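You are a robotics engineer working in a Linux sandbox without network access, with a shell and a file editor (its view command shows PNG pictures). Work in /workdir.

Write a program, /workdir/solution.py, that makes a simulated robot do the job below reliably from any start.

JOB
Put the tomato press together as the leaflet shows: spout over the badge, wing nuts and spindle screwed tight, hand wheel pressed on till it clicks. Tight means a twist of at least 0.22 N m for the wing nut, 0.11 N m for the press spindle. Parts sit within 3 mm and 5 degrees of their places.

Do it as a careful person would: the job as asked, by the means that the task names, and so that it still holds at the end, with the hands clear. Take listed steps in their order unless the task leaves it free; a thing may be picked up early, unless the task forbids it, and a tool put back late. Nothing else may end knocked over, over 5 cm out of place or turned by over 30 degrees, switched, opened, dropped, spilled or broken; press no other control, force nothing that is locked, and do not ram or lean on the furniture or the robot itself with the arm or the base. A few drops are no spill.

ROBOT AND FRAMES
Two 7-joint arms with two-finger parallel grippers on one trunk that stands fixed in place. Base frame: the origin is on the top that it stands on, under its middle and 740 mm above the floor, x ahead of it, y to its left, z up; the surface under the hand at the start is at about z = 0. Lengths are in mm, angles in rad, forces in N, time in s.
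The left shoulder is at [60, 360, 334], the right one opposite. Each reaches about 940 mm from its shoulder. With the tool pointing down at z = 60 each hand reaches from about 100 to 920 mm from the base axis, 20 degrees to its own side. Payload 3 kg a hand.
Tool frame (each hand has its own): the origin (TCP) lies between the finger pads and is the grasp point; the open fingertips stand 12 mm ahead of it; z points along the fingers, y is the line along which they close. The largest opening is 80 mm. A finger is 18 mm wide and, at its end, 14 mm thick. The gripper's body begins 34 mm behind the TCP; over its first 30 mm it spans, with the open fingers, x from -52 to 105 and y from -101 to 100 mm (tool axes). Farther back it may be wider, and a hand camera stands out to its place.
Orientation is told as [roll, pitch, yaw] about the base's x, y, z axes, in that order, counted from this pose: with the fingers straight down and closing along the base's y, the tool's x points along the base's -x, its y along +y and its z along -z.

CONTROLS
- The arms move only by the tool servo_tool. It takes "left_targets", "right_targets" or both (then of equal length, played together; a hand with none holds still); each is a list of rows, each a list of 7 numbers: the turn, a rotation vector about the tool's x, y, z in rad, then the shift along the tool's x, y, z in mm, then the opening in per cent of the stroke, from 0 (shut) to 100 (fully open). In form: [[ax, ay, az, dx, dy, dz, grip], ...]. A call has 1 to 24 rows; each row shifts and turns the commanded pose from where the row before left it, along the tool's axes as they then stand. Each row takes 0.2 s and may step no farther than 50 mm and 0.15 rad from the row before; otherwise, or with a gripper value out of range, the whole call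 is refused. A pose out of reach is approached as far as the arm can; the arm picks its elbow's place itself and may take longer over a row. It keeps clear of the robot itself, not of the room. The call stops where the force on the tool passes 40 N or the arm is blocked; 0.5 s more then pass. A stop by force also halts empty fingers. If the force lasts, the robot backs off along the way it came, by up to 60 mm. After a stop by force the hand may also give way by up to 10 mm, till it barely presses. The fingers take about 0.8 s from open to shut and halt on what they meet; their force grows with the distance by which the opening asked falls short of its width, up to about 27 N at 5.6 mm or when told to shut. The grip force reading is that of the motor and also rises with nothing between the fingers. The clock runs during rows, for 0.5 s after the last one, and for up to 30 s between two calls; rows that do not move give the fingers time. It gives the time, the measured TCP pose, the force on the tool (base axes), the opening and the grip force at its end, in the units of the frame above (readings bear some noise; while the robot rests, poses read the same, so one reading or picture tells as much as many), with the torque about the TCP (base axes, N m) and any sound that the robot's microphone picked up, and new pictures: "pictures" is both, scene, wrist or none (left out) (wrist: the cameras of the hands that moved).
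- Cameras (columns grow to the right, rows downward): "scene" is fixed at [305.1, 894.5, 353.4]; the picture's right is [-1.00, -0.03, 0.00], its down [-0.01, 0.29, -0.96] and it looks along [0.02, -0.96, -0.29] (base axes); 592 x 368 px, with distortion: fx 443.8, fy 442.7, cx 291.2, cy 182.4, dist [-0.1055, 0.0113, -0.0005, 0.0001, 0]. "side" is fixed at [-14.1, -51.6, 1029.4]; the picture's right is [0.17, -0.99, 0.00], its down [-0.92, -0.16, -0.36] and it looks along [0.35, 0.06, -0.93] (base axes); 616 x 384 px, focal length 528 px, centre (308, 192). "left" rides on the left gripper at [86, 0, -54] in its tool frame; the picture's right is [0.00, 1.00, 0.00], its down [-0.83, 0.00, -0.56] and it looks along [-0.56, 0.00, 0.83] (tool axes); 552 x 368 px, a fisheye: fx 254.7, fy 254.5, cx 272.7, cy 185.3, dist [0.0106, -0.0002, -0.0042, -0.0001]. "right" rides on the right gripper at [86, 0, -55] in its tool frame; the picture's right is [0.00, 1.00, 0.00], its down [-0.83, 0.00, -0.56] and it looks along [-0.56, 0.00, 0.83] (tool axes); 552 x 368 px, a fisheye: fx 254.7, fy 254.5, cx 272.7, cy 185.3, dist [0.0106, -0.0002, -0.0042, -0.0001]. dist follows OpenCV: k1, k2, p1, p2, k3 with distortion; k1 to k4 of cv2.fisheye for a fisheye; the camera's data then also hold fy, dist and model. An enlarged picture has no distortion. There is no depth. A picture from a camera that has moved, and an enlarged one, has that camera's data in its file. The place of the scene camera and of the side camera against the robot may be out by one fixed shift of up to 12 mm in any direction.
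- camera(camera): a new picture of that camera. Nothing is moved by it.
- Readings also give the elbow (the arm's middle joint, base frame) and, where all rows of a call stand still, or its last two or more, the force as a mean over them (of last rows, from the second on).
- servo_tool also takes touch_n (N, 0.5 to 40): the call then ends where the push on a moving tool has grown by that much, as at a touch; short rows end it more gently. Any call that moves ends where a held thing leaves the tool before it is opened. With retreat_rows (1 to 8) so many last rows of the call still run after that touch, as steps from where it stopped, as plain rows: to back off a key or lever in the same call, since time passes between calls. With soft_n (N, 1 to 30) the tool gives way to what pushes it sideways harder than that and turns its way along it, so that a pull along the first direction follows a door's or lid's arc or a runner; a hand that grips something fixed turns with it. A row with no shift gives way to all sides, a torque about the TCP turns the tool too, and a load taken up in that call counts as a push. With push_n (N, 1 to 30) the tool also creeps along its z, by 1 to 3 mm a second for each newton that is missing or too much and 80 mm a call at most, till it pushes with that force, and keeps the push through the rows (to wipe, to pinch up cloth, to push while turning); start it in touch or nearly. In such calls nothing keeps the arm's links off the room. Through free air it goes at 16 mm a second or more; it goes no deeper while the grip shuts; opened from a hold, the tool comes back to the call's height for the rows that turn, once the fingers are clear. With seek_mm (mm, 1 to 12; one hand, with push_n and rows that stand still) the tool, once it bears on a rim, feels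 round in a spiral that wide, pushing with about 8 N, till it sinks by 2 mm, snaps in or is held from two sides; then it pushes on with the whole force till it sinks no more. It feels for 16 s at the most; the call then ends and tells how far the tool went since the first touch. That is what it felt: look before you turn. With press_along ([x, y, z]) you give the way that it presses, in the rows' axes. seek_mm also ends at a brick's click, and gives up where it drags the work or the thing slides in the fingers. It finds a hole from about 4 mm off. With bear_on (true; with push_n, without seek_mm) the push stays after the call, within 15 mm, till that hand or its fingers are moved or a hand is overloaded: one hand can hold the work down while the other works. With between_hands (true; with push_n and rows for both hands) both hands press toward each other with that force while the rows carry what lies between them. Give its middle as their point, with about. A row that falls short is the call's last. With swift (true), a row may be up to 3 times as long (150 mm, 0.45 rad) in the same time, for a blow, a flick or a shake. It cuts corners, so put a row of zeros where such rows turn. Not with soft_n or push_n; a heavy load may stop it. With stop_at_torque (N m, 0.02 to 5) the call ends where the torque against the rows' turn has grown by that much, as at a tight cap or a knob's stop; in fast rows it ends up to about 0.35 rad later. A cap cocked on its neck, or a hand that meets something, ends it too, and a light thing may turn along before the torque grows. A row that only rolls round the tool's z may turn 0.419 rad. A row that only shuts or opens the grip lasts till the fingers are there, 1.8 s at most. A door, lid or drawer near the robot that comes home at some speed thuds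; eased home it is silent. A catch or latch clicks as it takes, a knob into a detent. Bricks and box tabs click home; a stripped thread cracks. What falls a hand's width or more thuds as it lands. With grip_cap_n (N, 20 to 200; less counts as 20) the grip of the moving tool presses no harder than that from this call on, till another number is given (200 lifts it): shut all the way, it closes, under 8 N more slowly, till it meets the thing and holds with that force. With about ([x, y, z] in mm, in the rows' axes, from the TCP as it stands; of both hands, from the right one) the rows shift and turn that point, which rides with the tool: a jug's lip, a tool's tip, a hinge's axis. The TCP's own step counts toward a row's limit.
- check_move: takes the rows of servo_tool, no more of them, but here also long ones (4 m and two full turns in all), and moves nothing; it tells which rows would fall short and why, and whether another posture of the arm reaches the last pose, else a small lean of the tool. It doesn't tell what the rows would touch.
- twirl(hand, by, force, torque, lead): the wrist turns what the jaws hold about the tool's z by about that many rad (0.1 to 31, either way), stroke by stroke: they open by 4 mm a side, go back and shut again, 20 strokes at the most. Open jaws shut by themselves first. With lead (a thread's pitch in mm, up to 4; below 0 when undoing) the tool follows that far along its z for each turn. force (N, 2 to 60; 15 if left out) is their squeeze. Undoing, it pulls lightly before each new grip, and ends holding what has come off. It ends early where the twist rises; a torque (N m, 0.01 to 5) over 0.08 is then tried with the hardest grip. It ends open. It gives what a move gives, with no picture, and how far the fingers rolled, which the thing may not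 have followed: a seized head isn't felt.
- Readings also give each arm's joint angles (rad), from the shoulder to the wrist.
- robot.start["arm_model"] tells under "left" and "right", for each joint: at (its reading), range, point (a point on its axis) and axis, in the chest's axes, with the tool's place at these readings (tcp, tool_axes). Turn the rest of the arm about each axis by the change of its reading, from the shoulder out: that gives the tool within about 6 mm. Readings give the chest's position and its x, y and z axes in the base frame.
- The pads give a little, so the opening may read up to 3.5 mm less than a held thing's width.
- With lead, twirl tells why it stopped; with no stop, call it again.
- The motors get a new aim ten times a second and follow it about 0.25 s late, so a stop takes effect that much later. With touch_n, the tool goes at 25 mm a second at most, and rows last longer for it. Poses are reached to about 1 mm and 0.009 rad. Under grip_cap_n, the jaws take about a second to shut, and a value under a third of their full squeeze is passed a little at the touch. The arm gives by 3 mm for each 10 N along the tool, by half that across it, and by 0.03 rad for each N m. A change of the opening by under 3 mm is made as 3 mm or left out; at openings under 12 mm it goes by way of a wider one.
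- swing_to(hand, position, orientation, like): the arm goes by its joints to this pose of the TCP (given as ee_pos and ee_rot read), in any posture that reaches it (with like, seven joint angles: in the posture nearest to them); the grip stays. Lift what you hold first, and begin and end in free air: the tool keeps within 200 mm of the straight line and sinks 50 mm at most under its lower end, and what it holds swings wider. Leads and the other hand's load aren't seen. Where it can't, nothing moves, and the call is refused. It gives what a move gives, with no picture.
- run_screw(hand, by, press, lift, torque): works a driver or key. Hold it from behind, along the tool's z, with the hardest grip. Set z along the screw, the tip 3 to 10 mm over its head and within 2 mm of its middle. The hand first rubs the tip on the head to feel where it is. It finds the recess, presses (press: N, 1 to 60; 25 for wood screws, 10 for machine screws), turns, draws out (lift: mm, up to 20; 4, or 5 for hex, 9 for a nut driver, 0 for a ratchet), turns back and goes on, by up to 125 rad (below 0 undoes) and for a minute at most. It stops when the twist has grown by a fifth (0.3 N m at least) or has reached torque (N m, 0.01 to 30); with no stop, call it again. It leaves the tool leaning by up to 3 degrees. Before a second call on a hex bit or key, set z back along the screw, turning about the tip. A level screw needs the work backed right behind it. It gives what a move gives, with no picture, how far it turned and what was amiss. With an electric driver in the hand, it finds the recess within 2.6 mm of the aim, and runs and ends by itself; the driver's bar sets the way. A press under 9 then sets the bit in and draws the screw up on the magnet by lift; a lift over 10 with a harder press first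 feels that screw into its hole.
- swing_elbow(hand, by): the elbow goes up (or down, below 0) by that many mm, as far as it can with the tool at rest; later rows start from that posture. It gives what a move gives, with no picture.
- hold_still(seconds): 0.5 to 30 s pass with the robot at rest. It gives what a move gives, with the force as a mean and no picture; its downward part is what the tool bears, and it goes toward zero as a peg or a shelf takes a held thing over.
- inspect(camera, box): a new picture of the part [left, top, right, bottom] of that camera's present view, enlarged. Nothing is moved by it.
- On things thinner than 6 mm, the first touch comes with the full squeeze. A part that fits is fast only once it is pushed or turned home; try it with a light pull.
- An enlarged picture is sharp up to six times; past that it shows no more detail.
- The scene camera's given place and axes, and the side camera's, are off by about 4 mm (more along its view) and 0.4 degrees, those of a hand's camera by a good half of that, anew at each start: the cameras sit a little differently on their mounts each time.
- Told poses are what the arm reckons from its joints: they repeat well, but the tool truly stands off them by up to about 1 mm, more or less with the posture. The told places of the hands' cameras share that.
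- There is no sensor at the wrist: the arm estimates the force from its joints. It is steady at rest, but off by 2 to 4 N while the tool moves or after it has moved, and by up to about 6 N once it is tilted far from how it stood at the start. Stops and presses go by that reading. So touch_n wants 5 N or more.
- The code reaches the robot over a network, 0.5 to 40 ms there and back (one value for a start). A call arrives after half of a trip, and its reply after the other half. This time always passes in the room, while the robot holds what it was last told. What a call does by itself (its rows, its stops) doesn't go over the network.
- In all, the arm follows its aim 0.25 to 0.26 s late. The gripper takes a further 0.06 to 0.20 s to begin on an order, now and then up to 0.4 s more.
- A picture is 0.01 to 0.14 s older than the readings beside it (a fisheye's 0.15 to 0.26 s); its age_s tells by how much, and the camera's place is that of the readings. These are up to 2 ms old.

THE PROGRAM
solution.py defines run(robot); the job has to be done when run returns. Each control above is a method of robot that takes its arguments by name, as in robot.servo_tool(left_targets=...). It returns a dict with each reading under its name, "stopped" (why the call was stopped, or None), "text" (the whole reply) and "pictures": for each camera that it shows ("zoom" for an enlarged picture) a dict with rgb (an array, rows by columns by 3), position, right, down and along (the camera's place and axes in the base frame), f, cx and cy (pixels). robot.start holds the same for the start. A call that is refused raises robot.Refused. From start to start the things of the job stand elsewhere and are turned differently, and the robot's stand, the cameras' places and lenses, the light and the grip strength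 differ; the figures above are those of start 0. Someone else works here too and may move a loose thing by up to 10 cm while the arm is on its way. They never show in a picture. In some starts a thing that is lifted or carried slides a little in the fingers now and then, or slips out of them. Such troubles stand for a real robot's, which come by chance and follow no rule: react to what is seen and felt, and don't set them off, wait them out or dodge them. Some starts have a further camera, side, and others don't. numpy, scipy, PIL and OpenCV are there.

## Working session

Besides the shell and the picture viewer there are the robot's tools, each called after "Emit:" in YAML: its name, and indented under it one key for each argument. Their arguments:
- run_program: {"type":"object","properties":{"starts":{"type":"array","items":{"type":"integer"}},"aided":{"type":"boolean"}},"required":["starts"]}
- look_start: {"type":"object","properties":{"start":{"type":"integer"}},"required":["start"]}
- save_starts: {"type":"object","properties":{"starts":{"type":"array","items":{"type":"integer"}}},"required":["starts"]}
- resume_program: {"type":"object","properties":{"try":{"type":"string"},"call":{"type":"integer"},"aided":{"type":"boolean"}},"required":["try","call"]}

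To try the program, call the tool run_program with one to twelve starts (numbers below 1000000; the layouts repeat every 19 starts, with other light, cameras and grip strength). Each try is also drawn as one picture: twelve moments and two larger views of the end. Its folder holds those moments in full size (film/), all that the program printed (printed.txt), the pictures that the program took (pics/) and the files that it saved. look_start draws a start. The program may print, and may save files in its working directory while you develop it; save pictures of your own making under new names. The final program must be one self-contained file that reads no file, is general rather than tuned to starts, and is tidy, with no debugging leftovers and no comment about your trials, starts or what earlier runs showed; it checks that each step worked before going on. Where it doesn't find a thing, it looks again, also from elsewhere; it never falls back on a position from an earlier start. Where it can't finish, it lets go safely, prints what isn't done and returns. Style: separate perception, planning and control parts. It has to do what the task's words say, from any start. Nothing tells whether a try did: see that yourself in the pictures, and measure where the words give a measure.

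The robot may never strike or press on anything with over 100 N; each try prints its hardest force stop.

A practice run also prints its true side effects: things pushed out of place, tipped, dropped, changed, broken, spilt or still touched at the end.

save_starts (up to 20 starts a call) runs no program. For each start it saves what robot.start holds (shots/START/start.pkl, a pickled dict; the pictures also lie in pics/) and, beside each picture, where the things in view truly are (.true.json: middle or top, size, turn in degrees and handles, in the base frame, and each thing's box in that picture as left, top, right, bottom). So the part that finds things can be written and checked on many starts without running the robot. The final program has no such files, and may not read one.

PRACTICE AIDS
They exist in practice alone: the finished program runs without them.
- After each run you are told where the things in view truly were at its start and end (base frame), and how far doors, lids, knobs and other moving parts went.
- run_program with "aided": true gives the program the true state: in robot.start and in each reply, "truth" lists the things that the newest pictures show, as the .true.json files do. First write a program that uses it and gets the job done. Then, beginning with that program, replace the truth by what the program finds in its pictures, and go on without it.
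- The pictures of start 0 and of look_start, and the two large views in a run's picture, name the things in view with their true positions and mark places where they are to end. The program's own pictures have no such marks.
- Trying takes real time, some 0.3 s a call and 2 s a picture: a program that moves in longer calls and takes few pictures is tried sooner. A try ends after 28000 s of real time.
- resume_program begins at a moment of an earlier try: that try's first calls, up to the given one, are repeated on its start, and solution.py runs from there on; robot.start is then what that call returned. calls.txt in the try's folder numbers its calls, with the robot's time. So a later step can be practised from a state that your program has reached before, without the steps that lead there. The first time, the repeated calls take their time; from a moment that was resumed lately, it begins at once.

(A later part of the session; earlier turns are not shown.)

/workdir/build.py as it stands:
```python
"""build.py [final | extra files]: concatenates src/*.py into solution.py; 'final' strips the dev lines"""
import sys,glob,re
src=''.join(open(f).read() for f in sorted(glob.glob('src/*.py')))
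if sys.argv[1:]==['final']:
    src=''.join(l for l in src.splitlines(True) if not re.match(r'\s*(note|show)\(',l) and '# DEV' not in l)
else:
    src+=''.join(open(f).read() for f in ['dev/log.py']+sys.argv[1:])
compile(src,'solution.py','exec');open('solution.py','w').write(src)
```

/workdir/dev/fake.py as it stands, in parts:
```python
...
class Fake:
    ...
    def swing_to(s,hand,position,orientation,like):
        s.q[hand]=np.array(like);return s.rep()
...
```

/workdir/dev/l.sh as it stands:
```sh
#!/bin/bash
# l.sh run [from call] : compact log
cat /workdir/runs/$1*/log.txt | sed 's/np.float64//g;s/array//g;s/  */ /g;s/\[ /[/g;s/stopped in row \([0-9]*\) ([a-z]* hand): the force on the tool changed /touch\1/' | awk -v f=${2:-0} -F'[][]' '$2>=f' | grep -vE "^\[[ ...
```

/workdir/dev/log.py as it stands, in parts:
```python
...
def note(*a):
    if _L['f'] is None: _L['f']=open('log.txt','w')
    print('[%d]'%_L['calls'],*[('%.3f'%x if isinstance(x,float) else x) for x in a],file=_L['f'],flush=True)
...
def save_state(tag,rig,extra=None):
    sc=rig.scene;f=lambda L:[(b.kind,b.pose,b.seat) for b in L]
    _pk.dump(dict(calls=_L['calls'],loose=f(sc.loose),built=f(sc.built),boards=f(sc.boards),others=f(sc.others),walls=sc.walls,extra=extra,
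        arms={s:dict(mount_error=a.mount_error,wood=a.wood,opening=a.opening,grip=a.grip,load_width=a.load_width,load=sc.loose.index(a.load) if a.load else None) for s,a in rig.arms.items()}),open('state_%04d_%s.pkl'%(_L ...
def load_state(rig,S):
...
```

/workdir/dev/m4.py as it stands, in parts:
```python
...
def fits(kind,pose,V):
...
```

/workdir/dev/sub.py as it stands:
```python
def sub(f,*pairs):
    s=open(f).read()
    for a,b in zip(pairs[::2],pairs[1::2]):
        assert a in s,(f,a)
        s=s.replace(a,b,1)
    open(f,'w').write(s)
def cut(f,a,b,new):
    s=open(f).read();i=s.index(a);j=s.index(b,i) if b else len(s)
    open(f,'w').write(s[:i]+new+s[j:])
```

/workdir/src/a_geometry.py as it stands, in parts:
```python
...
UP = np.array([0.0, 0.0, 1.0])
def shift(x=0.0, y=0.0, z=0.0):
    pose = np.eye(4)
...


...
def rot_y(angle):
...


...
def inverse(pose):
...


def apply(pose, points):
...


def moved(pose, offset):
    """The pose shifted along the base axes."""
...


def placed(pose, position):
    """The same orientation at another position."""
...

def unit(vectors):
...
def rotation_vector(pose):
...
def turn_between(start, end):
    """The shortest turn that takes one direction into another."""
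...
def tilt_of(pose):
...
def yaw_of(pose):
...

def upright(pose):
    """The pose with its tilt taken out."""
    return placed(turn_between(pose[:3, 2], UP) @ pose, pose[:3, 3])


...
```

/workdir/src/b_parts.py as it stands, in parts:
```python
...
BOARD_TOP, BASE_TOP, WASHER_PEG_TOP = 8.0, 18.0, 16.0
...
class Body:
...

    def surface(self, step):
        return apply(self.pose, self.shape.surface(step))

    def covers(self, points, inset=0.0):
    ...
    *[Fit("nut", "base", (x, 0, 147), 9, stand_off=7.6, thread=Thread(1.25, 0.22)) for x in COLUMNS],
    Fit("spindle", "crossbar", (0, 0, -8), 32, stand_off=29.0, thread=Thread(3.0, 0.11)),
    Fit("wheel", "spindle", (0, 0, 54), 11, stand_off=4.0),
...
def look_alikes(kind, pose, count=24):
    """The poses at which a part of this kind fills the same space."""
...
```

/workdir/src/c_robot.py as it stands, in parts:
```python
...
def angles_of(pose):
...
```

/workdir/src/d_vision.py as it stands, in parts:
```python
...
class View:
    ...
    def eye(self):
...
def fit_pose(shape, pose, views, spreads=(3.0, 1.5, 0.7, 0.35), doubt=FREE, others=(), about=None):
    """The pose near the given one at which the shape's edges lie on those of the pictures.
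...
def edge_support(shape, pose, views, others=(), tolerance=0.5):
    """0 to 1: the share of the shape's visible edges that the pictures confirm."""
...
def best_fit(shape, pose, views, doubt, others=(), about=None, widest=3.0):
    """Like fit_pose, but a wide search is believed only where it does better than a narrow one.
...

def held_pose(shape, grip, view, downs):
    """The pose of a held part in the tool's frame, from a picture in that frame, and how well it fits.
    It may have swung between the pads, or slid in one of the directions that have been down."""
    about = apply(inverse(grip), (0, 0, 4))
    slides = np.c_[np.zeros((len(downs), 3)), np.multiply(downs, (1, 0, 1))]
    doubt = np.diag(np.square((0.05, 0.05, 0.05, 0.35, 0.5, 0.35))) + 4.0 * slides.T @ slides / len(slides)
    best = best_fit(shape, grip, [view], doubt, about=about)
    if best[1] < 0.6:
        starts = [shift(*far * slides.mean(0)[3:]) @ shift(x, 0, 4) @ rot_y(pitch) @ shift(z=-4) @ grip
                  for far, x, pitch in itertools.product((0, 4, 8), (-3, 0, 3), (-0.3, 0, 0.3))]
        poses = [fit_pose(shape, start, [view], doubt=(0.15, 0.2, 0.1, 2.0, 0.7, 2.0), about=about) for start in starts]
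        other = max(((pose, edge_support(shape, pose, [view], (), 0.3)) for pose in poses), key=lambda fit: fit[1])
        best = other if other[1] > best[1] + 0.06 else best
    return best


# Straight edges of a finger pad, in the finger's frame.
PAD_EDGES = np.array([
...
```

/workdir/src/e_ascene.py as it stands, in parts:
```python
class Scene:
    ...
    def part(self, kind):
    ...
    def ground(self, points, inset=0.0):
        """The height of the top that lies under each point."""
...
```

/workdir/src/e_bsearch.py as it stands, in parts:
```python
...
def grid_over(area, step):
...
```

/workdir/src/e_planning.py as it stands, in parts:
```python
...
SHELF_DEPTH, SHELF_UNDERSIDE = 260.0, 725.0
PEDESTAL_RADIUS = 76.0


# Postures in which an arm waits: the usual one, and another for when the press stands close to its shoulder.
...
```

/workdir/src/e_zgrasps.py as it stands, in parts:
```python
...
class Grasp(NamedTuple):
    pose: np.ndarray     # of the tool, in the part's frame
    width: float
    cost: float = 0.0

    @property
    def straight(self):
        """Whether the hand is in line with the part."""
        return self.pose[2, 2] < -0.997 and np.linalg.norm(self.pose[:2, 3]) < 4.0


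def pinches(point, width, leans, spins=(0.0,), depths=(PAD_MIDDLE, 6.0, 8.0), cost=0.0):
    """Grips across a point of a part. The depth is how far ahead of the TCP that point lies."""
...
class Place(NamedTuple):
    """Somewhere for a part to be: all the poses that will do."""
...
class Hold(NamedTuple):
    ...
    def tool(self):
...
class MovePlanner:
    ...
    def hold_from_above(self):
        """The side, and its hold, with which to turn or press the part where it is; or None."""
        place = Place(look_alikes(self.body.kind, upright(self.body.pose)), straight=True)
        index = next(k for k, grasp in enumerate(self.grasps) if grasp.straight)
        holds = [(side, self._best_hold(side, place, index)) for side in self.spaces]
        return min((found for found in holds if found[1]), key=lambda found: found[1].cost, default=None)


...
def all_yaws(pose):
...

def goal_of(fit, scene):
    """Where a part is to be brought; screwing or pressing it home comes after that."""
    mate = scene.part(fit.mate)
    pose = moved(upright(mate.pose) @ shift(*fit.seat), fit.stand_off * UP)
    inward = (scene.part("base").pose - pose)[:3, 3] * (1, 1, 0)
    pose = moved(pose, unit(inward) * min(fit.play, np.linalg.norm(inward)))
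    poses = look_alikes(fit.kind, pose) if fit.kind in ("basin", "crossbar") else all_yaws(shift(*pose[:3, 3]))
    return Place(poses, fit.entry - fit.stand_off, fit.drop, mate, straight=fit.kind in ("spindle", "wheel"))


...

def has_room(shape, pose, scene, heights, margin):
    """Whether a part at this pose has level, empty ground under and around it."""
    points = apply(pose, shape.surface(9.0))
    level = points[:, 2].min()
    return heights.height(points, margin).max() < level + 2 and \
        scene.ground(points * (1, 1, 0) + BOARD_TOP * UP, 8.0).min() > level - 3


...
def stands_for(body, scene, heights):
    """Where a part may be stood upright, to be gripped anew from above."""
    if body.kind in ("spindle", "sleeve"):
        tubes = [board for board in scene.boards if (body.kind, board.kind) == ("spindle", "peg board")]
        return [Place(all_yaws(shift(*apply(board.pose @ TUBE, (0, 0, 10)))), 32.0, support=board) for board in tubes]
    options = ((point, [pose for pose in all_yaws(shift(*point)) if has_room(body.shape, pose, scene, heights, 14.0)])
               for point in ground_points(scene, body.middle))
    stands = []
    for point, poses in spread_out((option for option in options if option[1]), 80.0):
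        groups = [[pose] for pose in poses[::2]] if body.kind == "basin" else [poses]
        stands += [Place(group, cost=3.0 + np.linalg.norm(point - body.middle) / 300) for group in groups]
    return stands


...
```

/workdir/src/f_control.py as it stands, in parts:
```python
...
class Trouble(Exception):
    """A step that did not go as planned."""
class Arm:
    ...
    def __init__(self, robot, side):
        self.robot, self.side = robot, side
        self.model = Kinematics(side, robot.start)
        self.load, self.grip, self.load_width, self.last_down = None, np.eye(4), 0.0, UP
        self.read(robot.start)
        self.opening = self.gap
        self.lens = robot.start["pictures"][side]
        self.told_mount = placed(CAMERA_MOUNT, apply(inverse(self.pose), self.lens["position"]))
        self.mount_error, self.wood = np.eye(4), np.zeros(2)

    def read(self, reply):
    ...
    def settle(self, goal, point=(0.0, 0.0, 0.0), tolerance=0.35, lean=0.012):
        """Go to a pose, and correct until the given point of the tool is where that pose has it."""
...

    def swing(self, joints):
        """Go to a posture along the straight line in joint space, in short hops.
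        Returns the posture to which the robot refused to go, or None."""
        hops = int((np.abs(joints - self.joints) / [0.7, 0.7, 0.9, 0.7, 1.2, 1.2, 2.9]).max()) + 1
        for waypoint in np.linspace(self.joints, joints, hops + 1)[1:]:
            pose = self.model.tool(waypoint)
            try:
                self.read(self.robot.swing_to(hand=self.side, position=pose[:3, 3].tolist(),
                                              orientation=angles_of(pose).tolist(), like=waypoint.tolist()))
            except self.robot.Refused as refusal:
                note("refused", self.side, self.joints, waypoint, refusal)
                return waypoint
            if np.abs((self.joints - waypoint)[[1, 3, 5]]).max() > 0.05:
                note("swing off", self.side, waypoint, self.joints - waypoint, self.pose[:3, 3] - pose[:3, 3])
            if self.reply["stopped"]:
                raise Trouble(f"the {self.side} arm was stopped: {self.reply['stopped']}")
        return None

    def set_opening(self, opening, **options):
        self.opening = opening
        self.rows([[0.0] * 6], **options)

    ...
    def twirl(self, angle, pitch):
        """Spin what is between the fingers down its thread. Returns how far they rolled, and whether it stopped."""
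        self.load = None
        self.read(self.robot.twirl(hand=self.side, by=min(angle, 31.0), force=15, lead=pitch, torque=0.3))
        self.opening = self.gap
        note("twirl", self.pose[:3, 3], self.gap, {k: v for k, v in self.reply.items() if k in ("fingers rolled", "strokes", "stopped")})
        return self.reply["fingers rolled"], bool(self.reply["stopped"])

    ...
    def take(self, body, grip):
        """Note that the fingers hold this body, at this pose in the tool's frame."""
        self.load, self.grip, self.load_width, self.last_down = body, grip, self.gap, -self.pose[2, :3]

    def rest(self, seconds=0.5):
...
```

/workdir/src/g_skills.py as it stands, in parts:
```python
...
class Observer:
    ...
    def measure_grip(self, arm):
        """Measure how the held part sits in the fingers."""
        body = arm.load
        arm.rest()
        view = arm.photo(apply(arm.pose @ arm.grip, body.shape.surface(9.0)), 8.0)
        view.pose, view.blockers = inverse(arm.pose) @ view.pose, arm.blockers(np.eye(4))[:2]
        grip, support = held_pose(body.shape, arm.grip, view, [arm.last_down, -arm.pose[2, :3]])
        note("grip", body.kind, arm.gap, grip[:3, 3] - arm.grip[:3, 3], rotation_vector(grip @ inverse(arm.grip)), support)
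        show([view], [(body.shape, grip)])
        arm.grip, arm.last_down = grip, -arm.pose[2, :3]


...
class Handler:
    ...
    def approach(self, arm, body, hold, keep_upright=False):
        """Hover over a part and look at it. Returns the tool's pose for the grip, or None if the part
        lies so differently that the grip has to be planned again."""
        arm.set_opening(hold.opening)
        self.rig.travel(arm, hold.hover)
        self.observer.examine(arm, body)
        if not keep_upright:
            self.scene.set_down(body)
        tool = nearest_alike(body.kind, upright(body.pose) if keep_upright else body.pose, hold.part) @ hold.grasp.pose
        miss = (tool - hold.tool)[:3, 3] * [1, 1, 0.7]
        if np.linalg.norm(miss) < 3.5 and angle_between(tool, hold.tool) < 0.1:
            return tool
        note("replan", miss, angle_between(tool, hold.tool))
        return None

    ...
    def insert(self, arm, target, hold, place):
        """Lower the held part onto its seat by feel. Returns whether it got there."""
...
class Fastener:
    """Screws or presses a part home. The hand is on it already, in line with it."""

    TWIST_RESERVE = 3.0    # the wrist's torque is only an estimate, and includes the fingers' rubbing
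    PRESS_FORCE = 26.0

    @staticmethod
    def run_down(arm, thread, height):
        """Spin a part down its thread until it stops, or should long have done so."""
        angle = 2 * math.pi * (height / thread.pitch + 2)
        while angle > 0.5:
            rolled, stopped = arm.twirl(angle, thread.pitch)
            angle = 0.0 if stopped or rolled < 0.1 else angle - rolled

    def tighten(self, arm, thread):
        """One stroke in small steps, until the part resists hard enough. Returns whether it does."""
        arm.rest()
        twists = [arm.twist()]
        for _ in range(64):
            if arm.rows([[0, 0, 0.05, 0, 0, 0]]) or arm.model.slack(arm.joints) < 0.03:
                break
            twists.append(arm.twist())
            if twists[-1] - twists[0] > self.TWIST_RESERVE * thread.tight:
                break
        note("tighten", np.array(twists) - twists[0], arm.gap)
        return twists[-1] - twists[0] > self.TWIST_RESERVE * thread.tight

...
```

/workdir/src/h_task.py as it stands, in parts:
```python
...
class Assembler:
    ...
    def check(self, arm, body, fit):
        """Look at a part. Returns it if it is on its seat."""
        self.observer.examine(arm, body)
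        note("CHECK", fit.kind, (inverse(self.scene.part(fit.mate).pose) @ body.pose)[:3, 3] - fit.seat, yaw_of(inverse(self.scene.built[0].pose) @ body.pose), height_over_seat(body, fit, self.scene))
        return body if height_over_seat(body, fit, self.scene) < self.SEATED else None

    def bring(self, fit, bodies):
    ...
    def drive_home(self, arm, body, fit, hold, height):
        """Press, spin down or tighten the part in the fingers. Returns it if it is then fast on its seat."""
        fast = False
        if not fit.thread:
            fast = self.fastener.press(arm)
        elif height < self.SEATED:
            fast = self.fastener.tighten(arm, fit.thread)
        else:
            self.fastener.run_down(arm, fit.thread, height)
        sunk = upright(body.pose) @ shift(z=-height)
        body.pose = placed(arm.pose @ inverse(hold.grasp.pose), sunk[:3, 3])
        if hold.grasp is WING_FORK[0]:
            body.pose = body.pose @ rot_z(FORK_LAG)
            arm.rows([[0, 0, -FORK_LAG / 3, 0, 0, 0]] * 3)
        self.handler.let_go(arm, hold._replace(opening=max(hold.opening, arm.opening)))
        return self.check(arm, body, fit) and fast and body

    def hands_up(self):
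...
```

```bash
cd /workdir; W=200 dev/l.sh 033 | awk -F'[][]' '$2<=832' | grep -v "TRUTH washer\|TRUTH drain\|TRUTH juice\|TRUTH press crossbar" | cut -c1-170 | awk 'NR<0 || !/TRUTH/ || /8[012][0-9]\]/' | tail -70; sed -n 105,118p runs/033*/moves.txt | cut -c1-220
```

```text
[639] ===== spindle right [232.15 -210.45 19.82] 44.190 23.600012 3.049 [360.00 -212.63 10.00] 35.600014 35.600014 0.000
[640] REPLY ['stops so far: 1, the hardest at 40 N']
[650] examine spindle [235.43 -225.56 19.68] 1.580 moved [3.28 -15.11 -0.15] 0.671
[650] replan [3.47 -15.08 0.04] 0.023
[650] ===== spindle right [235.43 -225.56 19.92] 45.513 23.600002 3.076 [360.00 -212.63 10.00] 35.600002 35.600002 0.000
[660] examine spindle [235.23 -225.81 18.86] 1.568 moved [-0.20 -0.25 -1.06] 0.676
[662] settle 1 [0.14 0.20 0.13] 0.007
[663] down False [0.26 0.20 -0.23] [-1.50 -1.80 2.40]
[664] shut 22.800 [-1.50 -1.80 2.50]
[668] grip spindle 22.800 [-0.30 -0.72 0.32] [0.02 0.00 -0.00] 0.617
[678] support peg board [339.65 -201.62 -1.18] moved [-0.35 -1.01 -1.18] 0.782
[680] grip spindle 22.800 [1.39 2.15 0.62] [-0.06 0.01 -0.05] 0.600
[680] ===== spindle right held 45.929 23.800 2.624 [170.17 -279.12 11.72] 23.800 35.800 3.000
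[685] grip spindle 22.800 [-0.91 -0.59 -0.25] [0.02 -0.01 0.03] 0.628
[691] settle 4 [0.50 0.07 -0.39] 0.007
[692] inserted [-0.93 -0.38 2.66] [-1.00 0.30 0.90] [0.32 -0.33 -0.12]
[693] open 35.600 [-0.70 0.50 2.20]
[695] ===== spindle right [170.00 -246.62 11.78] 44.860 23.600014 3.016 [359.64 -213.64 8.82] 35.600014 35.600014 0.000
[704] examine spindle [166.01 -246.71 12.14] 1.582 moved [-3.99 -0.09 0.36] 0.588
[704] replan [-4.00 0.05 0.10] 0.014
[704] ===== spindle right [166.01 -246.71 11.95] 50.000 23.600 3.105 [359.64 -213.64 8.82] 35.600 35.600 0.000
[713] examine spindle [165.83 -246.77 12.18] 1.572 moved [-0.17 -0.06 0.23] 0.579
[714] settle 0 [-0.43 -0.03 -0.19] 0.004
[715] down False [0.53 -0.07 0.09] [0.30 0.60 2.60]
[716] shut 22.800 [0.50 0.60 2.70]
[720] grip spindle 22.800 [-0.67 1.46 1.17] [-0.03 -0.01 -0.01] 0.553
[721] refused right [0.65 0.04 0.44 2.99 -0.43 0.82 -0.06] [0.07 -0.08 0.08 2.45 0.50 1.53 -2.70] it found no way there; nothing moved
[721] TROUBLE the right arm finds no way to where it is needed
[751] ===== spindle right held 49.576 23.800 0.265 [360.35 -212.15 10.00] 23.800 35.800 0.000
[763] support peg board [339.38 -201.63 -0.89] moved [-0.99 -1.51 -0.89] 0.661
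[765] grip spindle 22.800 [0.71 0.42 0.08] [-0.01 0.00 -0.02] 0.562
[771] settle 4 [-0.52 0.12 0.66] 0.003
[774] touch 3.438 [-0.50 -3.60 2.60]
[774] inserted [0.13 0.24 0.45] [-0.50 -3.60 2.60] [0.17 -0.08 -0.40]
[775] open 35.600 [-0.60 -3.10 2.30]
[777] ===== spindle left [359.22 -213.56 41.61] 0.256 23.600 1.066 True 35.600 35.600 0.000
[790] examine spindle [361.89 -211.89 41.37] 0.000 moved [2.67 1.67 -0.24] 0.685
[791] settle 0 [0.44 0.12 -0.29] 0.005
[792] down False [-0.24 0.38 -0.01] [1.00 0.10 -0.80]
[793] shut 23.800 [1.20 0.20 -0.80]
[797] grip spindle 23.800 [-0.27 0.07 -1.95] [0.00 -0.00 -0.00] 0.776
[800] TRUTH press spindle 368.000 97.000 229.000 -2.000 0
[801] TRUTH press spindle 368.000 96.000 229.000 -2.000 0
[803] TRUTH press spindle 298.000 56.000 229.000 -3.000 0
[805] press [298.44 58.58 0.52] -1.658 moved [-0.08 1.31 0.52] 0.733
[805] support crossbar [298.33 58.65 127.12] moved [-0.22 0.74 -1.16] 0.852
[807] grip spindle 23.800 [-0.01 -0.19 0.06] [-0.00 -0.00 0.00] 0.763
[808] TRUTH press spindle 299.000 58.000 190.000 -3.000 0
[809] TRUTH press spindle 298.000 59.000 190.000 -3.000 0
[810] TRUTH press spindle 297.000 58.000 189.000 -3.000 0
[812] TRUTH press spindle 298.000 57.000 190.000 -3.000 0
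[813] TRUTH press spindle 297.000 59.000 189.000 -3.000 0
[813] settle 4 [-0.41 0.42 -0.17] 0.004
[814] TRUTH press spindle 297.000 59.000 186.000 -3.000 0
[815] TRUTH press spindle 297.000 58.000 185.000 -3.000 0
[816] TRUTH press spindle 297.000 58.000 179.000 -3.000 0
[816] inserted [-0.79 0.18 -2.63] [0.00 -0.20 -1.00] [0.04 -0.15 0.01]
[817] TRUTH press spindle 297.000 58.000 158.000 -74.000 0
[817] twirl [296.70 58.70 186.20] 37.000 {'stopped': None, 'fingers rolled': 20.071, 'strokes': 7}
[818] TRUTH press spindle 297.000 58.000 154.000 116.000 0
[818] twirl [297.40 57.90 181.20] 36.000 {'stopped': None, 'fingers rolled': 15.533, 'strokes': 6}
[819] TRUTH press spindle 298.000 58.000 153.000 106.000 0
[819] twirl [296.70 57.90 179.80] 36.600 {'stopped': 'the twist at the wrist rose to the torque asked for', 'fingers rolled': 7.679, 'strokes': 5}
[820] open 36.600 [1.10 0.00 -1.10]
[830] press [297.66 57.61 0.73] -1.649 moved [-0.78 -0.97 0.20] 0.672
[830] examine spindle [298.27 59.02 151.01] 0.074 moved [-0.18 0.12 -0.61] 0.830
[830] CHECK spindle [3.45 -2.06 -0.70] -1.392 inf
[830] ===== spindle left [298.27 59.02 151.01] 0.256 23.600 0.649 True 35.600 35.600 0.000
809 servo l 1 [298.60  58.90 203.60] [ 0.00  0.00 -0.01] [ 0.47 -0.30  0.46  2.74  0.21  0.69  0.74] [ 1.90 -0.10 -0.20] 23.8   
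810 servo l 1 [297.30  57.90 203.50] [ 0.00  0.00 -0.01] [ 0.47 -0.30  0.46  2.74  0.21  0.69  0.74] [1.80 0.20 0.00] 23.8   
811 servo l 1 [298.40  58.90 204.10] [ 0.00  0.00 -0.01] [ 0.47 -0.30  0.46  2.74  0.21  0.69  0.74] [ 2.00  1.80 -1.80] 23.8   
812 servo l 1 [298.60  58.10 203.80] [ 0.00  0.00 -0.01] [ 0.47 -0.30  0.46  2.74  0.21  0.69  0.74] [ 2.10  0.90 -1.10] 23.8   
813 servo l 1 [297.40  58.80 203.40] [ 0.00  0.00 -0.01] [ 0.47 -0.30  0.46  2.74  0.21  0.69  0.74] [ 3.00 -1.30 -0.90] 23.8   
814 servo l 4 [297.50  58.80 200.30] [ 0.00  0.00 -0.01] [ 0.47 -0.30  0.47  2.75  0.21  0.68  0.74] [-0.30  0.50 -0.80] 23.8 {'touch_n': 7.0}  
815 servo l 1 [297.70  58.80 199.20] [ 0.00  0.00 -0.01] [ 0.47 -0.29  0.47  2.75  0.21  0.67  0.74] [ 1.10  0.50 -0.80] 23.8 {'touch_n': 7.0}  
816 servo l 7 [297.40  58.70 193.00] [ 0.00  0.00 -0.01] [ 0.46 -0.27  0.47  2.75  0.20  0.65  0.75] [ 0.00 -0.20 -1.00] 23.8 {'touch_n': 7.0}  
817 twirl l 0 [296.70  58.70 186.20] [-0.00  0.00  1.89] [ 1.00 -0.23 -0.10  2.77 -0.04  0.61 -3.46] [1.20 0.50 0.20] 37.0   
818 twirl l 0 [297.40  57.90 181.20] [0.01 0.00 2.06] [ 0.96 -0.22 -0.06  2.77 -0.01  0.59 -3.32] [ 2.70 -0.10  0.90] 36.0   
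819 twirl l 0 [296.70  57.90 179.80] [ 0.01 -0.01 -2.65] [ 0.76 -0.21  0.15  2.77  0.08  0.59 -1.81] [ 1.10  0.00 -1.20] 36.6  the twist at the wrist rose to the torque asked for 
820 servo l 1 [296.70  57.90 179.80] [ 0.01 -0.01 -2.65] [ 0.76 -0.21  0.15  2.77  0.08  0.59 -1.81] [ 1.10  0.00 -1.10] 36.6   
821 servo l 4 [296.50  58.10 191.90] [ 0.01 -0.01 -2.65] [ 0.76 -0.25  0.15  2.76  0.09  0.63 -1.81] [0.60 0.90 0.30] 36.6   
822 servo l 3 [296.90  58.40 243.00] [ 0.01 -0.01 -2.65] [ 0.77 -0.37  0.14  2.71  0.09  0.80 -1.81] [ 2.00 -1.90  0.50] 36.6   
```

```bash
cd /workdir; cp -r src bak/src_02; cat > /tmp/e.py <<'EOF'
exec(open('dev/sub.py').read())
sub('src/a_geometry.py','''def upright(pose):
    """The pose with its tilt taken out."""
    return placed(turn_between(pose[:3, 2], UP) @ pose, pose[:3, 3])
''','''def upright(pose, height=0.0, direction=UP):
    """The pose with its z axis turned into a direction, about the point at this height on that axis."""
    turned = turn_between(pose[:3, 2], direction) @ pose
    return moved(turned, apply(pose - turned, (0, 0, height)))
''')
sub('src/b_parts.py','stand_off=29.0','stand_off=21.0',
'''    def surface(self, step):
        return apply(self.pose, self.shape.surface(step))
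''','''    @property
    def upright_pose(self):
        return upright(self.pose, 0.7 * self.shape.high[2])

    def surface(self, step):
        return apply(self.pose, self.shape.surface(step))
''')
cut('src/e_zgrasps.py','def goal_of(','def has_room(','''def seat_of(fit, scene):
    return upright(scene.part(fit.mate).pose) @ shift(*fit.seat)


def goal_of(fit, scene):
    """Where a part is to be brought; screwing or pressing it home comes after that."""
    pose = moved(seat_of(fit, scene), fit.stand_off * UP)
    inward = (scene.part("base").pose - pose)[:3, 3] * (1, 1, 0)
    pose = moved(pose, unit(inward) * min(fit.play, np.linalg.norm(inward)))
    poses = look_alikes(fit.kind, pose) if fit.kind in ("basin", "crossbar") else all_yaws(shift(*pose[:3, 3]))
    return Place(poses, fit.entry - fit.stand_off, fit.drop, scene.part(fit.mate), fit.kind in ("spindle", "wheel"))


def height_over_seat(body, fit, scene):
    """How far a part is above its seat, if it is in line with it and turned the right way; else infinity.
    A part that is driven home is loose at first, and cannot be out of line once it has gone in."""
    offset = inverse(seat_of(fit, scene)) @ body.upright_pose
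    height = offset[2, 3]
    aside, tilt = (2.6, 0.075) if not fit.stand_off else (3.5, 0.15) if height > fit.stand_off - 2 else (5.0, 0.25)
    turned = fit.kind == "basin" and abs(yaw_of(offset)) > 0.07
    if turned or np.linalg.norm(offset[:2, 3]) > aside or tilt_of(body.pose) > tilt or height < -3.0:
        return math.inf
    return height


def ground_points(scene, near):
    """Points on the boards and on the table between them: the nearest first, but those under a shoulder late."""
    across = [board.pose[1, 3] for board in scene.boards] or [0.0]
    points = grid_over([(170, min(across) - 90), (530, max(across) + 90)], 45.0)
    cramped = np.maximum(0, 270 - np.linalg.norm(np.abs(points[:, :2]) - SHOULDER, axis=1))
    points = points[np.argsort(np.linalg.norm(points - near, axis=1) + 3 * cramped)]
    return points + scene.ground(points + BOARD_TOP * UP)[:, None] * UP


''')
sub('src/e_zgrasps.py','look_alikes(self.body.kind, upright(self.body.pose))','look_alikes(self.body.kind, self.body.upright_pose)',
'32.0, support=board)','32.0, 6.0, board)')
sub('src/e_planning.py','PEDESTAL_RADIUS = 76.0\n\n','SHOULDER, PEDESTAL_RADIUS = (60.0, 360.0), 76.0\n')
cut('src/d_vision.py','def held_pose(','# Straight edges of a finger pad','''def held_pose(shape, taken, last, view, downs):
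    """The pose of a held part in the tool's frame, from a picture in that frame, and how well it fits.
    Since it was taken, or last seen, it may have swung between the pads or slid where it has been down."""
    about = apply(inverse(taken), (0, 0, 4))
    slides = np.c_[np.zeros((len(downs), 3)), np.multiply(downs, (1, 0, 1))]
    doubt = np.diag(np.square((0.012, 0.04, 0.012, 0.35, 0.3, 0.35))) + 4.0 * slides.T @ slides / len(slides)
    best = best_fit(shape, taken, [view], doubt, about=about)
    other = best if last is taken else best_fit(shape, last, [view], doubt, about=about)
    best = other if other[1] > best[1] + 0.03 else best
    if best[1] < 0.6:
        starts = [shift(*far * slides.mean(0)[3:]) @ shift(x, 0, 4) @ rot_y(pitch) @ shift(z=-4) @ taken
                  for far, x, pitch in itertools.product((0, 4, 8), (-3, 0, 3), (-0.3, 0, 0.3))]
        poses = [fit_pose(shape, start, [view], doubt=(0.04, 0.2, 0.03, 2.0, 0.4, 2.0), about=about) for start in starts]
        other = max(((pose, edge_support(shape, pose, [view], (), 0.3)) for pose in poses), key=lambda fit: fit[1])
        best = other if other[1] > best[1] + 0.07 else best
    return best


''')
sub('src/f_control.py','''        self.load, self.grip, self.load_width, self.last_down = None, np.eye(4), 0.0, UP
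''','''        self.take(None, np.eye(4))
''','''        self.take(None, np.eye(4))
        self.read(robot.start)
''','''        self.load = None
        self.read(robot.start)
        self.take(None, np.eye(4))
''','''        self.load, self.grip, self.load_width, self.last_down = body, grip, self.gap, -self.pose[2, :3]
''','''        self.load, self.load_width, self.last_down = body, self.gap, -self.pose[2, :3]
        self.grip = self.first_grip = grip
''')
cut('src/f_control.py','    def swing(self','    def set_opening','''    def hop(self, joints):
        """Go to a nearby posture. Returns False if the robot refuses."""
        pose = self.model.tool(joints)
        try:
            self.read(self.robot.swing_to(hand=self.side, position=pose[:3, 3].tolist(),
                                          orientation=angles_of(pose).tolist(), like=joints.tolist()))
        except self.robot.Refused:
            note("refused", self.side, self.joints, joints)
            return False
        if np.abs((self.joints - joints)[[1, 3, 5]]).max() > 0.05: note("swing off", self.side, joints, self.joints - joints, self.pose[:3, 3] - pose[:3, 3])    # DEV
        if self.reply["stopped"]:
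            raise Trouble(f"the {self.side} arm was stopped: {self.reply['stopped']}")
        return True

    def swing(self, joints):
        """Go to a posture along the straight line in joint space, in short hops.
        Returns the posture to which the robot refused to go, or None."""
        hops = int((np.abs(joints - self.joints) / [0.7, 0.7, 0.9, 0.7, 1.2, 1.2, 2.9]).max()) + 1
        waypoints, refusals = list(np.linspace(self.joints, joints, hops + 1)[1:]), 0
        while waypoints:
            if self.hop(waypoints[0]):
                waypoints.pop(0)
            elif refusals < 4 and np.abs(waypoints[0] - self.joints).max() > 0.4:
                refusals += 1
                waypoints.insert(0, (self.joints + waypoints[0]) / 2)
            else:
                return waypoints[0]
        return None

''')
sub('src/f_control.py','by=min(angle, 31.0)','by=angle')
sub('src/g_skills.py','held_pose(body.shape, arm.grip, view,','held_pose(body.shape, arm.first_grip, arm.grip, view,',
'grip[:3, 3] - arm.grip[:3, 3], rotation_vector(grip @ inverse(arm.grip)), support)','(grip @ inverse(arm.first_grip))[:3, 3], rotation_vector(grip @ inverse(arm.first_grip)), support)',
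'upright(body.pose) if keep_upright','body.upright_pose if keep_upright')
cut('src/g_skills.py','    @staticmethod\n    def run_down','    def tighten','''    @staticmethod
    def run_down(arm, thread, height):
        """Spin a part down its thread until it stops, or should long have done so."""
        start, travel = arm.pose[:3, 3], 0.0
        while travel < height + 2 * thread.pitch:
            rolled, stopped = arm.twirl(3 * math.pi, thread.pitch)
            if stopped or rolled < 0.1:
                return
            travel += thread.pitch * rolled / (2 * math.pi)
            arm.settle(placed(upright(arm.pose, 0.0, -UP), start - min(travel, height) * UP), tolerance=0.7, lean=0.02)

''')
sub('src/h_task.py','''        return body if height_over_seat(body, fit, self.scene) < self.SEATED else None
''','''        if height_over_seat(body, fit, self.scene) > self.SEATED:
            return None
        body.pose = placed(body.upright_pose, seat_of(fit, self.scene)[:3, 3]) if fit.stand_off else body.upright_pose
        return body
''','''        sunk = upright(body.pose) @ shift(z=-height)
        body.pose = placed(arm.pose @ inverse(hold.grasp.pose), sunk[:3, 3])
''','''        body.pose = placed(upright(arm.pose @ inverse(hold.grasp.pose)), seat_of(fit, self.scene)[:3, 3])
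''','''        return self.check(arm, body, fit) and fast and body
''','''        seated = self.check(arm, body, fit)
        return seated if fast else None
''')
sub('dev/log.py','grip=a.grip,','grip=a.grip,first_grip=a.first_grip,')
EOF
python3 /tmp/e.py && python3 build.py && python3 -c "import solution" && grep -n "upright(" src/*.py
```

```text
src/a_geometry.py:89:def upright(pose, height=0.0, direction=UP):
src/b_parts.py:60:        return upright(self.pose, 0.7 * self.shape.high[2])
src/e_zgrasps.py:302:    return upright(scene.part(fit.mate).pose) @ shift(*fit.seat)
src/g_skills.py:352:            arm.settle(placed(upright(arm.pose, 0.0, -UP), start - min(travel, height) * UP), tolerance=0.7, lean=0.02)
src/h_task.py:123:        body.pose = placed(upright(arm.pose @ inverse(hold.grasp.pose)), seat_of(fit, self.scene)[:3, 3])
```

Emit:
run_program:
  starts: [23]
  aided: true

```text
start 23: the program ran to its end; ended at 1519 s after 1003 calls; force stops 0; side effects: none; picture: runs/034_start23/film.png
truly, at the start (base frame, mm): press base middle [297.0, 57.0, 78.0], turned -95.0 degrees; juice basin middle [401.0, 410.0, 21.0], turned -90.0 degrees; draining disc middle [257.0, 415.0, 19.0], turned -90.0 degrees; pierced drum middle [415.0, 255.0, 41.0], turned -90.0 degrees; pressing plate middle [270.0, 260.0, 40.0], turned -90.0 degrees; thrust button middle [205.0, -130.0, 12.0], turned 98.0 degrees; press crossbar middle [430.0, -200.0, 20.0], turned -90.0 degrees; column sleeve middle [360.0, -100.0, 63.0], turned -90.0 degrees; washer middle [270.0, -95.0, 18.0], turned -90.0 degrees; column sleeve middle [360.0, -155.0, 63.0], turned -90.0 degrees; washer middle [270.0, -145.0, 18.0], turned -90.0 degrees; wing nut middle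 [226.0, -172.0, 16.0], turned 0.0 degrees; wing nut middle [310.0, -250.0, 16.0], turned -136.0 degrees; press spindle middle [232.0, -210.0, 20.0], turned -165.0 degrees; hand wheel middle [337.0, -328.0, 22.0], turned -112.0 degrees; press leaflet middle [614.0, 76.0, 133.0], turned -95.0 degrees
truly, at the end (base frame, mm): press base middle [297.0, 57.0, 78.0], turned -95.0 degrees; juice basin middle [286.0, 58.0, 31.0], turned -95.0 degrees; draining disc middle [297.0, 57.0, 33.0], turned -157.0 degrees; pierced drum middle [298.0, 58.0, 55.0], turned -97.0 degrees; pressing plate middle [298.0, 57.0, 76.0], turned 12.0 degrees; thrust button middle [298.0, 56.0, 107.0], turned 123.0 degrees; press crossbar middle [298.0, 57.0, 140.0], turned -95.0 degrees; column sleeve middle [290.0, -24.0, 73.0], turned 128.0 degrees; washer middle [305.0, 139.0, 146.0], turned -73.0 degrees; column sleeve middle [304.0, 139.0, 73.0], turned 68.0 degrees; washer middle [290.0, -25.0, 145.0], turned -15.0 degrees; wing nut middle [546.0, 391.0, 8.0], turned -33.0 degrees; wing nut middle [290.0, -25.0, 157.0], turned -175.0 degrees; press spindle middle [239.0, -226.0, 20.0], turned -79.0 degrees; hand wheel middle [341.0, -328.0, 22.0], turned -113.0 degrees
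disc: the disc slipped out of the fingers; looking again
sleeve: the sleeve slipped out of the fingers; looking again
nut: the nut slipped out of the fingers; looking again
nut: the fingers did not close on the nut as they should; looking again
nut: the press is not where it was; looking again
nut: the press is not where it was; looking again
Stopped, as the nut slipped out of the fingers. Not done: nut, spindle, wheel.
```

```bash
cd /workdir; W=175 dev/l.sh 034 | grep -v "TRUTH\|settle\| down False\| open \| shut " | cut -c1-175 | head -150
```

```text
[56] base [((0.72), ([297.00, 57.00, 77.00]), 0)]
[56] crossbar [((0.75), ([430.00, -201.00, 20.00]), 0), ((0.1), ([351.00, 500.00, 12.00]), 0)]
[56] basin [((0.69), ([402.00, 410.00, 19.00]), 0), ((0.3), ([428.00, 242.00, 22.00]), 0)]
[56] drum [((0.75), ([415.00, 255.00, 40.00]), 0), ((0.28), ([254.00, 422.00, 38.00]), 0)]
[56] plate [((0.82), ([270.00, 261.00, 39.00]), 0), ((0.19), ([290.00, 581.00, 29.00]), 0)]
[56] disc [((0.71), ([257.00, 415.00, 19.00]), 0), ((0.43), ([415.00, 255.00, 19.00]), 0)]
[56] wheel [((0.7), ([337.00, -329.00, 18.00]), 0), ((0.42), ([256.00, 399.00, 20.00]), 0)]
[56] spindle [((0.62), ([232.00, -210.00, 19.00]), 89), ((0.33), ([240.00, -190.00, 16.00]), 73)]
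[56] button [((0.56), ([206.00, -131.00, 10.00]), 91), ((0.29), ([234.00, -178.00, 10.00]), 0)]
[56] nut [((0.64), ([310.00, -250.00, 15.00]), 87), ((0.67), ([226.00, -173.00, 14.00]), 86), ((0.17), ([212.00, -186.00, 9.00]), 129)]
[56] ===== basin left [401.88 409.67 21.00] 0.256 10 1.366 True 22.000 22.000 0.000
[68] examine basin [400.71 410.27 20.16] 0.000 moved [-1.17 0.60 -0.84] 0.696
[77] grip basin 9.200 [0.04 0.25 0.96] [0.00 -0.00 0.00] 0.712
[88] press [297.70 58.05 -1.22] -1.658 moved [-0.36 0.90 -1.22] 0.765
[88] support base [297.70 58.06 -1.23] moved [-0.00 0.00 -0.01] 0.765
[90] grip basin 9.200 [-0.03 0.32 1.05] [0.00 -0.01 0.01] 0.724
[98] touch 2.981 [0.30 1.50 0.70]
[98] inserted [-0.20 0.21 -0.02] [0.30 1.50 0.70] [-0.08 0.16 0.01]
[109] press [297.54 57.61 -1.26] -1.658 moved [-0.16 -0.45 -0.04] 0.652
[109] examine basin [285.61 58.85 30.18] 0.000 moved [-0.13 -0.22 0.41] 0.772
[109] CHECK basin [-0.19 0.02 0.45] -0.004 0.445
[109] ===== disc left [257.28 415.10 18.85] 30.001 23.600 5.516 [350.00 384.30 8.00] 35.600 35.600 0.000
[121] examine disc [256.25 414.29 18.48] 0.000 moved [-1.03 -0.81 -0.37] 0.822
[126] TROUBLE the disc slipped out of the fingers
[158] ===== disc left [257.62 417.73 18.85] 30.001 23.600 5.497 [350.00 384.84 8.00] 35.600 35.600 0.000
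[171] examine disc [256.19 416.89 18.24] 0.000 moved [-1.43 -0.84 -0.61] 0.824
[179] grip disc 22.400 [0.29 0.45 0.65] [0.00 -0.00 -0.00] 0.766
[184] grip disc 22.400 [0.33 0.68 0.81] [-0.00 0.01 -0.00] 0.755
[188] touch 1.636 [1.30 1.50 1.10]
[188] inserted [0.02 0.32 -1.37] [1.30 1.50 1.10] [-0.28 0.21 0.14]
[191] ===== disc left [350.00 384.84 19.15] 0.256 23.600 2.367 True 35.600 35.600 0.000
[203] examine disc [351.54 385.49 18.62] 0.000 moved [1.54 0.64 -0.53] 0.806
[210] grip disc 22.400 [-0.11 -0.27 0.00] [0.00 -0.00 -0.00] 0.729
[225] press [297.58 57.56 -0.83] -1.659 moved [-0.74 0.10 -0.83] 0.700
[225] support basin [297.66 57.71 17.76] moved [0.05 -0.04 0.14] 0.708
[227] grip disc 21.800 [-0.00 0.16 0.94] [0.00 0.00 0.00] 0.731
[235] touch 1.907 [1.60 1.30 0.40]
[235] inserted [0.29 -0.09 -1.09] [1.60 1.30 0.40] [-0.10 0.14 0.02]
[244] press [297.72 57.70 -0.91] -1.655 moved [0.14 0.13 -0.08] 0.725
[244] examine disc [297.58 58.06 32.96] 0.000 moved [-0.09 0.35 0.06] 0.833
[244] CHECK disc [-0.20 -0.25 0.14] 0.726 0.142
[244] ===== drum left [415.36 254.67 41.00] 0.256 3.000 0.102 True 15.000 15.000 0.000
[257] examine drum [414.66 254.55 39.98] 0.000 moved [-0.69 -0.12 -1.02] 0.800
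[264] grip drum 3.000 [-0.38 0.48 1.67] [0.00 -0.00 -0.02] 0.716
[273] press [297.68 57.31 -1.87] -1.655 moved [-0.04 -0.38 -0.96] 0.691
[273] support disc [297.48 57.77 20.82] moved [-0.06 0.09 -0.04] 0.599
[275] grip drum 3.000 [-0.26 0.52 1.51] [0.00 -0.00 -0.01] 0.708
[283] touch 2.766 [1.10 0.70 -0.20]
[283] inserted [0.19 0.02 -0.18] [1.10 0.70 -0.20] [-0.11 0.14 0.03]
[292] press [297.76 56.98 -1.45] -1.655 moved [0.08 -0.34 0.42] 0.532
[292] examine drum [298.16 57.39 53.49] 0.000 moved [0.54 0.04 -0.33] 0.800
[292] CHECK drum [0.37 0.50 -0.74] -0.362 -0.745
[292] ===== plate right [270.39 260.45 40.00] 0.256 23.600 0.972 True 35.600 35.600 0.000
[308] examine plate [269.58 259.89 39.47] 0.000 moved [-0.80 -0.56 -0.53] 0.754
[316] grip plate 23.400 [-0.06 0.16 0.47] [-0.00 -0.00 0.00] 0.678
[327] press [296.68 55.74 -1.41] -1.659 moved [-1.08 -1.24 0.04] 0.577
[327] support drum [297.14 56.29 21.05] moved [0.04 0.10 0.51] 0.702
[329] grip plate 23.400 [0.00 1.23 0.93] [-0.00 0.00 0.00] 0.729
[338] touch 3.021 [-1.30 -0.20 0.90]
[338] inserted [-0.03 0.06 0.01] [-1.30 -0.20 0.90] [0.08 0.00 0.00]
[349] press [296.50 55.84 -1.52] -1.658 moved [-0.19 0.11 -0.12] 0.651
[349] examine plate [297.30 55.33 75.57] 0.000 moved [0.58 -0.52 0.52] 0.646
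[349] CHECK plate [0.82 0.78 0.64] -2.238 0.640
[349] ===== button left [205.64 -130.23 12.03] 62.000 24 4.235 True 31.000 36.000 4
[364] examine button [205.21 -130.72 10.48] 1.571 moved [-0.43 -0.50 -1.55] 0.874
[371] grip button 23.100 [-0.19 0.68 0.28] [-0.01 0.00 0.01] 0.876
[381] press [296.97 56.99 -1.95] -1.661 moved [0.47 1.14 -0.42] 0.799
[381] support plate [297.66 56.41 43.37] moved [-0.11 -0.05 0.22] 0.803
[383] grip button 23.100 [0.50 0.77 1.35] [-0.01 0.01 0.01] 0.838
[388] inserted [0.34 -0.47 3.43] [-0.80 0.30 -0.40] [-0.17 -0.09 -0.03]
[402] press [297.50 58.05 -2.43] -1.651 moved [0.54 1.06 -0.48] 0.761
[402] examine button [297.67 57.12 105.93] 0.000 moved [0.19 0.70 -0.54] 0.876
[402] CHECK button [0.00 0.52 -0.05] -1.558 -0.054
[402] ===== sleeve left [360.79 -100.25 63.00] 0.256 20 1.265 True 32.000 32.000 0.000
[414] examine sleeve [360.02 -99.89 62.67] 0.000 moved [-0.77 0.36 -0.33] 0.835
[419] TROUBLE the sleeve slipped out of the fingers
[452] ===== sleeve left [360.30 -100.11 63.00] 0.256 20 1.264 True 32.000 32.000 0.000
[465] examine sleeve [359.21 -99.71 62.34] 0.000 moved [-1.09 0.41 -0.66] 0.860
[473] grip sleeve 18.200 [-0.00 1.02 0.98] [0.00 0.00 -0.00] 0.818
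[484] press [298.03 58.27 -2.01] -1.656 moved [-0.19 0.60 -2.01] 0.743
[484] support base [298.17 57.92 -1.36] moved [0.14 -0.36 0.65] 0.751
[486] grip sleeve 18.200 [0.09 0.20 1.66] [0.00 -0.00 -0.00] 0.813
[494] inserted [-0.20 0.64 -0.09] [5.00 1.40 1.20] [-0.31 0.12 0.19]
[505] press [297.69 58.12 -0.79] -1.654 moved [-0.48 0.20 0.57] 0.707
[505] examine sleeve [290.88 -23.43 72.33] 0.000 moved [-0.36 0.29 0.69] 0.848
[505] CHECK sleeve [-0.11 -0.20 0.12] 1.854 0.124
[505] ===== sleeve right [360.59 -155.17 63.00] 0.256 20 1.724 True 32.000 32.000 0.000
[518] examine sleeve [359.93 -155.06 63.91] 0.000 moved [-0.65 0.11 0.91] 0.764
[525] grip sleeve 18.200 [-1.19 0.06 0.49] [0.00 0.00 0.00] 0.793
[535] press [295.89 55.46 -2.23] -1.653 moved [-1.80 -2.66 -1.44] 0.665
[535] support base [296.25 55.82 -1.00] moved [0.36 0.36 1.23] 0.684
[537] grip sleeve 18.200 [-1.20 1.58 0.73] [0.00 0.02 0.00] 0.733
[543] inserted [-1.24 0.80 0.40] [1.50 -4.70 1.80] [0.23 -0.10 -0.07]
[554] press [296.00 55.87 -2.06] -1.665 moved [-0.25 0.05 -1.06] 0.651
[554] examine sleeve [303.08 138.60 72.21] 0.000 moved [-0.17 0.95 0.21] 0.739
[554] CHECK sleeve [-0.92 -0.52 1.27] -2.140 1.268
[554] ===== crossbar right [430.59 -200.05 20.00] 0.256 32 0.176 True 44.000 44.000 0.000
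[565] examine crossbar [428.64 -200.42 19.22] 0.000 moved [-1.95 -0.37 -0.78] 0.712
[572] grip crossbar 32.000 [-0.00 0.74 0.35] [0.00 -0.01 0.00] 0.663
[585] press [296.76 56.47 -0.21] -1.659 moved [0.77 0.60 1.85] 0.621
[585] support base [296.82 56.41 0.14] moved [0.06 -0.07 0.34] 0.644
[587] grip crossbar 32.000 [-0.00 0.90 0.35] [0.01 -0.00 0.00] 0.730
[591] touch 2.618 [-1.50 -1.50 -1.80]
[591] inserted [-0.20 -0.04 -0.38] [-1.50 -1.50 -1.80] [0.28 -0.16 -0.11]
[602] press [296.62 55.79 -0.15] -1.656 moved [-0.20 -0.61 -0.29] 0.644
[602] examine crossbar [296.94 56.25 139.56] 0.000 moved [0.12 -0.16 -0.58] 0.717
[602] CHECK crossbar [-0.47 0.30 -0.28] 3.138 -0.285
[602] ===== washer left [270.49 -144.90 17.50] 0.256 22 1.475 True 34.000 34.000 0.000
[615] examine washer [270.26 -144.77 16.78] 0.000 moved [-0.22 0.12 -0.72] 0.828
[622] grip washer 20.100 [-0.03 0.20 0.42] [-0.01 0.01 0.00] 0.806
[630] press [297.63 57.97 -0.50] -1.653 moved [1.01 2.18 -0.34] 0.740
[630] support base [297.76 57.99 -0.21] moved [0.13 0.01 0.29] 0.748
[632] grip washer 20.100 [0.08 0.25 1.11] [-0.01 -0.01 0.00] 0.823
[637] inserted [-0.05 -0.06 0.70] [1.60 -0.30 0.20] [-0.01 0.16 0.00]
[646] press [297.47 58.11 -0.55] -1.651 moved [-0.28 0.12 -0.34] 0.704
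[646] examine washer [290.00 -24.06 145.09] 0.000 moved [-0.62 -0.36 -0.20] 0.873
[646] CHECK washer [0.52 -0.85 0.13] 1.847 0.138
[646] ===== washer left [270.49 -95.06 17.50] 15.002 22 1.921 True 34.000 34.000 5
[658] examine washer [269.73 -94.73 16.70] 0.000 moved [-0.76 0.33 -0.80] 0.800
[665] grip washer 19.800 [0.15 0.91 0.53] [0.02 -0.00 -0.01] 0.821
[673] press [297.46 57.34 -0.43] -1.653 moved [-0.02 -0.77 0.12] 0.731
[673] support base [297.34 57.16 -0.10] moved [-0.12 -0.18 0.33] 0.791
[675] grip washer 19.800 [0.11 1.11 0.40] [0.02 -0.01 -0.01] 0.804
[678] inserted [-0.20 -0.18 5.11] [0.90 2.00 1.30] [-0.38 0.01 0.11]
[687] press [297.27 57.55 -0.98] -1.650 moved [-0.07 0.39 -0.88] 0.754
[687] examine washer [303.86 139.08 144.91] 0.000 moved [-0.20 0.19 -0.49] 0.840
[687] CHECK washer [0.22 0.12 0.40] -2.411 0.385
[687] ===== nut left [311.78 -248.22 16.33] 73.096 40.57139 5.987 True 52.57139 52.57139 0.000
[697] examine nut [311.09 -248.17 14.50] 1.583 moved [-0.70 0.05 -1.83] 0.837
[706] grip nut 38.600 [-0.20 0.65 0.98] [-0.01 -0.03 0.00] 0.799
[709] TROUBLE the nut slipped out of the fingers
[741] nut [((0.67), ([229.00, -172.00, 14.00]), 87), ((0.67), ([201.00, 198.00, 7.00]), 89), ((0.24), ([291.00, 65.00, 154.00]), 73)]
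[741] ===== nut right [201.34 197.64 10.13] 88.880 41.25803 4.852 True 53.25803 53.25803 0.000
[753] examine nut [201.29 195.20 9.37] 1.447 moved [-0.06 -2.44 -0.76] 0.663
[753] replan [-1.22 -2.81 -0.75] 0.109
[753] ===== nut right [201.29 195.20 9.13] 82.930 41.246075 4.817 True 53.246075 53.246075 0.000
[762] examine nut [201.04 196.90 9.47] 1.404 moved [-0.25 1.70 0.34] 0.738
[769] grip nut 40.600 [-0.03 0.00 -0.34] [-0.00 -0.01 0.00] 0.703
[779] press [296.97 55.20 -0.88] -1.654 moved [-1.47 -2.18 -0.88] 0.769
[779] support base [296.99 55.29 -0.85] moved [0.01 0.10 0.02] 0.497
[781] grip nut 40.600 [-0.00 1.24 -0.74] [-0.00 0.00 -0.00] 0.763
[789] touch 3.968 [-0.20 -4.00 4.60]
[789] inserted [-0.09 0.36 0.99] [-0.20 -4.00 4.60] [-0.10 0.00 -0.48]
[792] ===== fasten nut 7.622 left 0.822 [-0.58 0.46 1.56 2.52 -0.71 0.75 0.75]
[806] press [298.46 57.66 -0.74] -1.658 moved [1.48 2.37 0.12] 0.738
[806] examine nut [290.95 -24.20 164.04] 0.000 moved [0.84 2.28 -0.15] 0.812
[811] twirl [291.10 -24.30 170.80] 61.700 {'stopped': None, 'fingers rolled': 9.425, 'strokes': 4}
[813] twirl [290.20 -24.10 169.50] 61.700 {'stopped': None, 'fingers rolled': 9.425, 'strokes': 4}
[815] twirl [290.50 -24.30 167.80] 62.000 {'stopped': None, 'fingers rolled': 9.425, 'strokes': 4}
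[817] twirl [290.30 -24.40 165.30] 61.700 {'stopped': None, 'fingers rolled': 9.425, 'strokes': 4}
```

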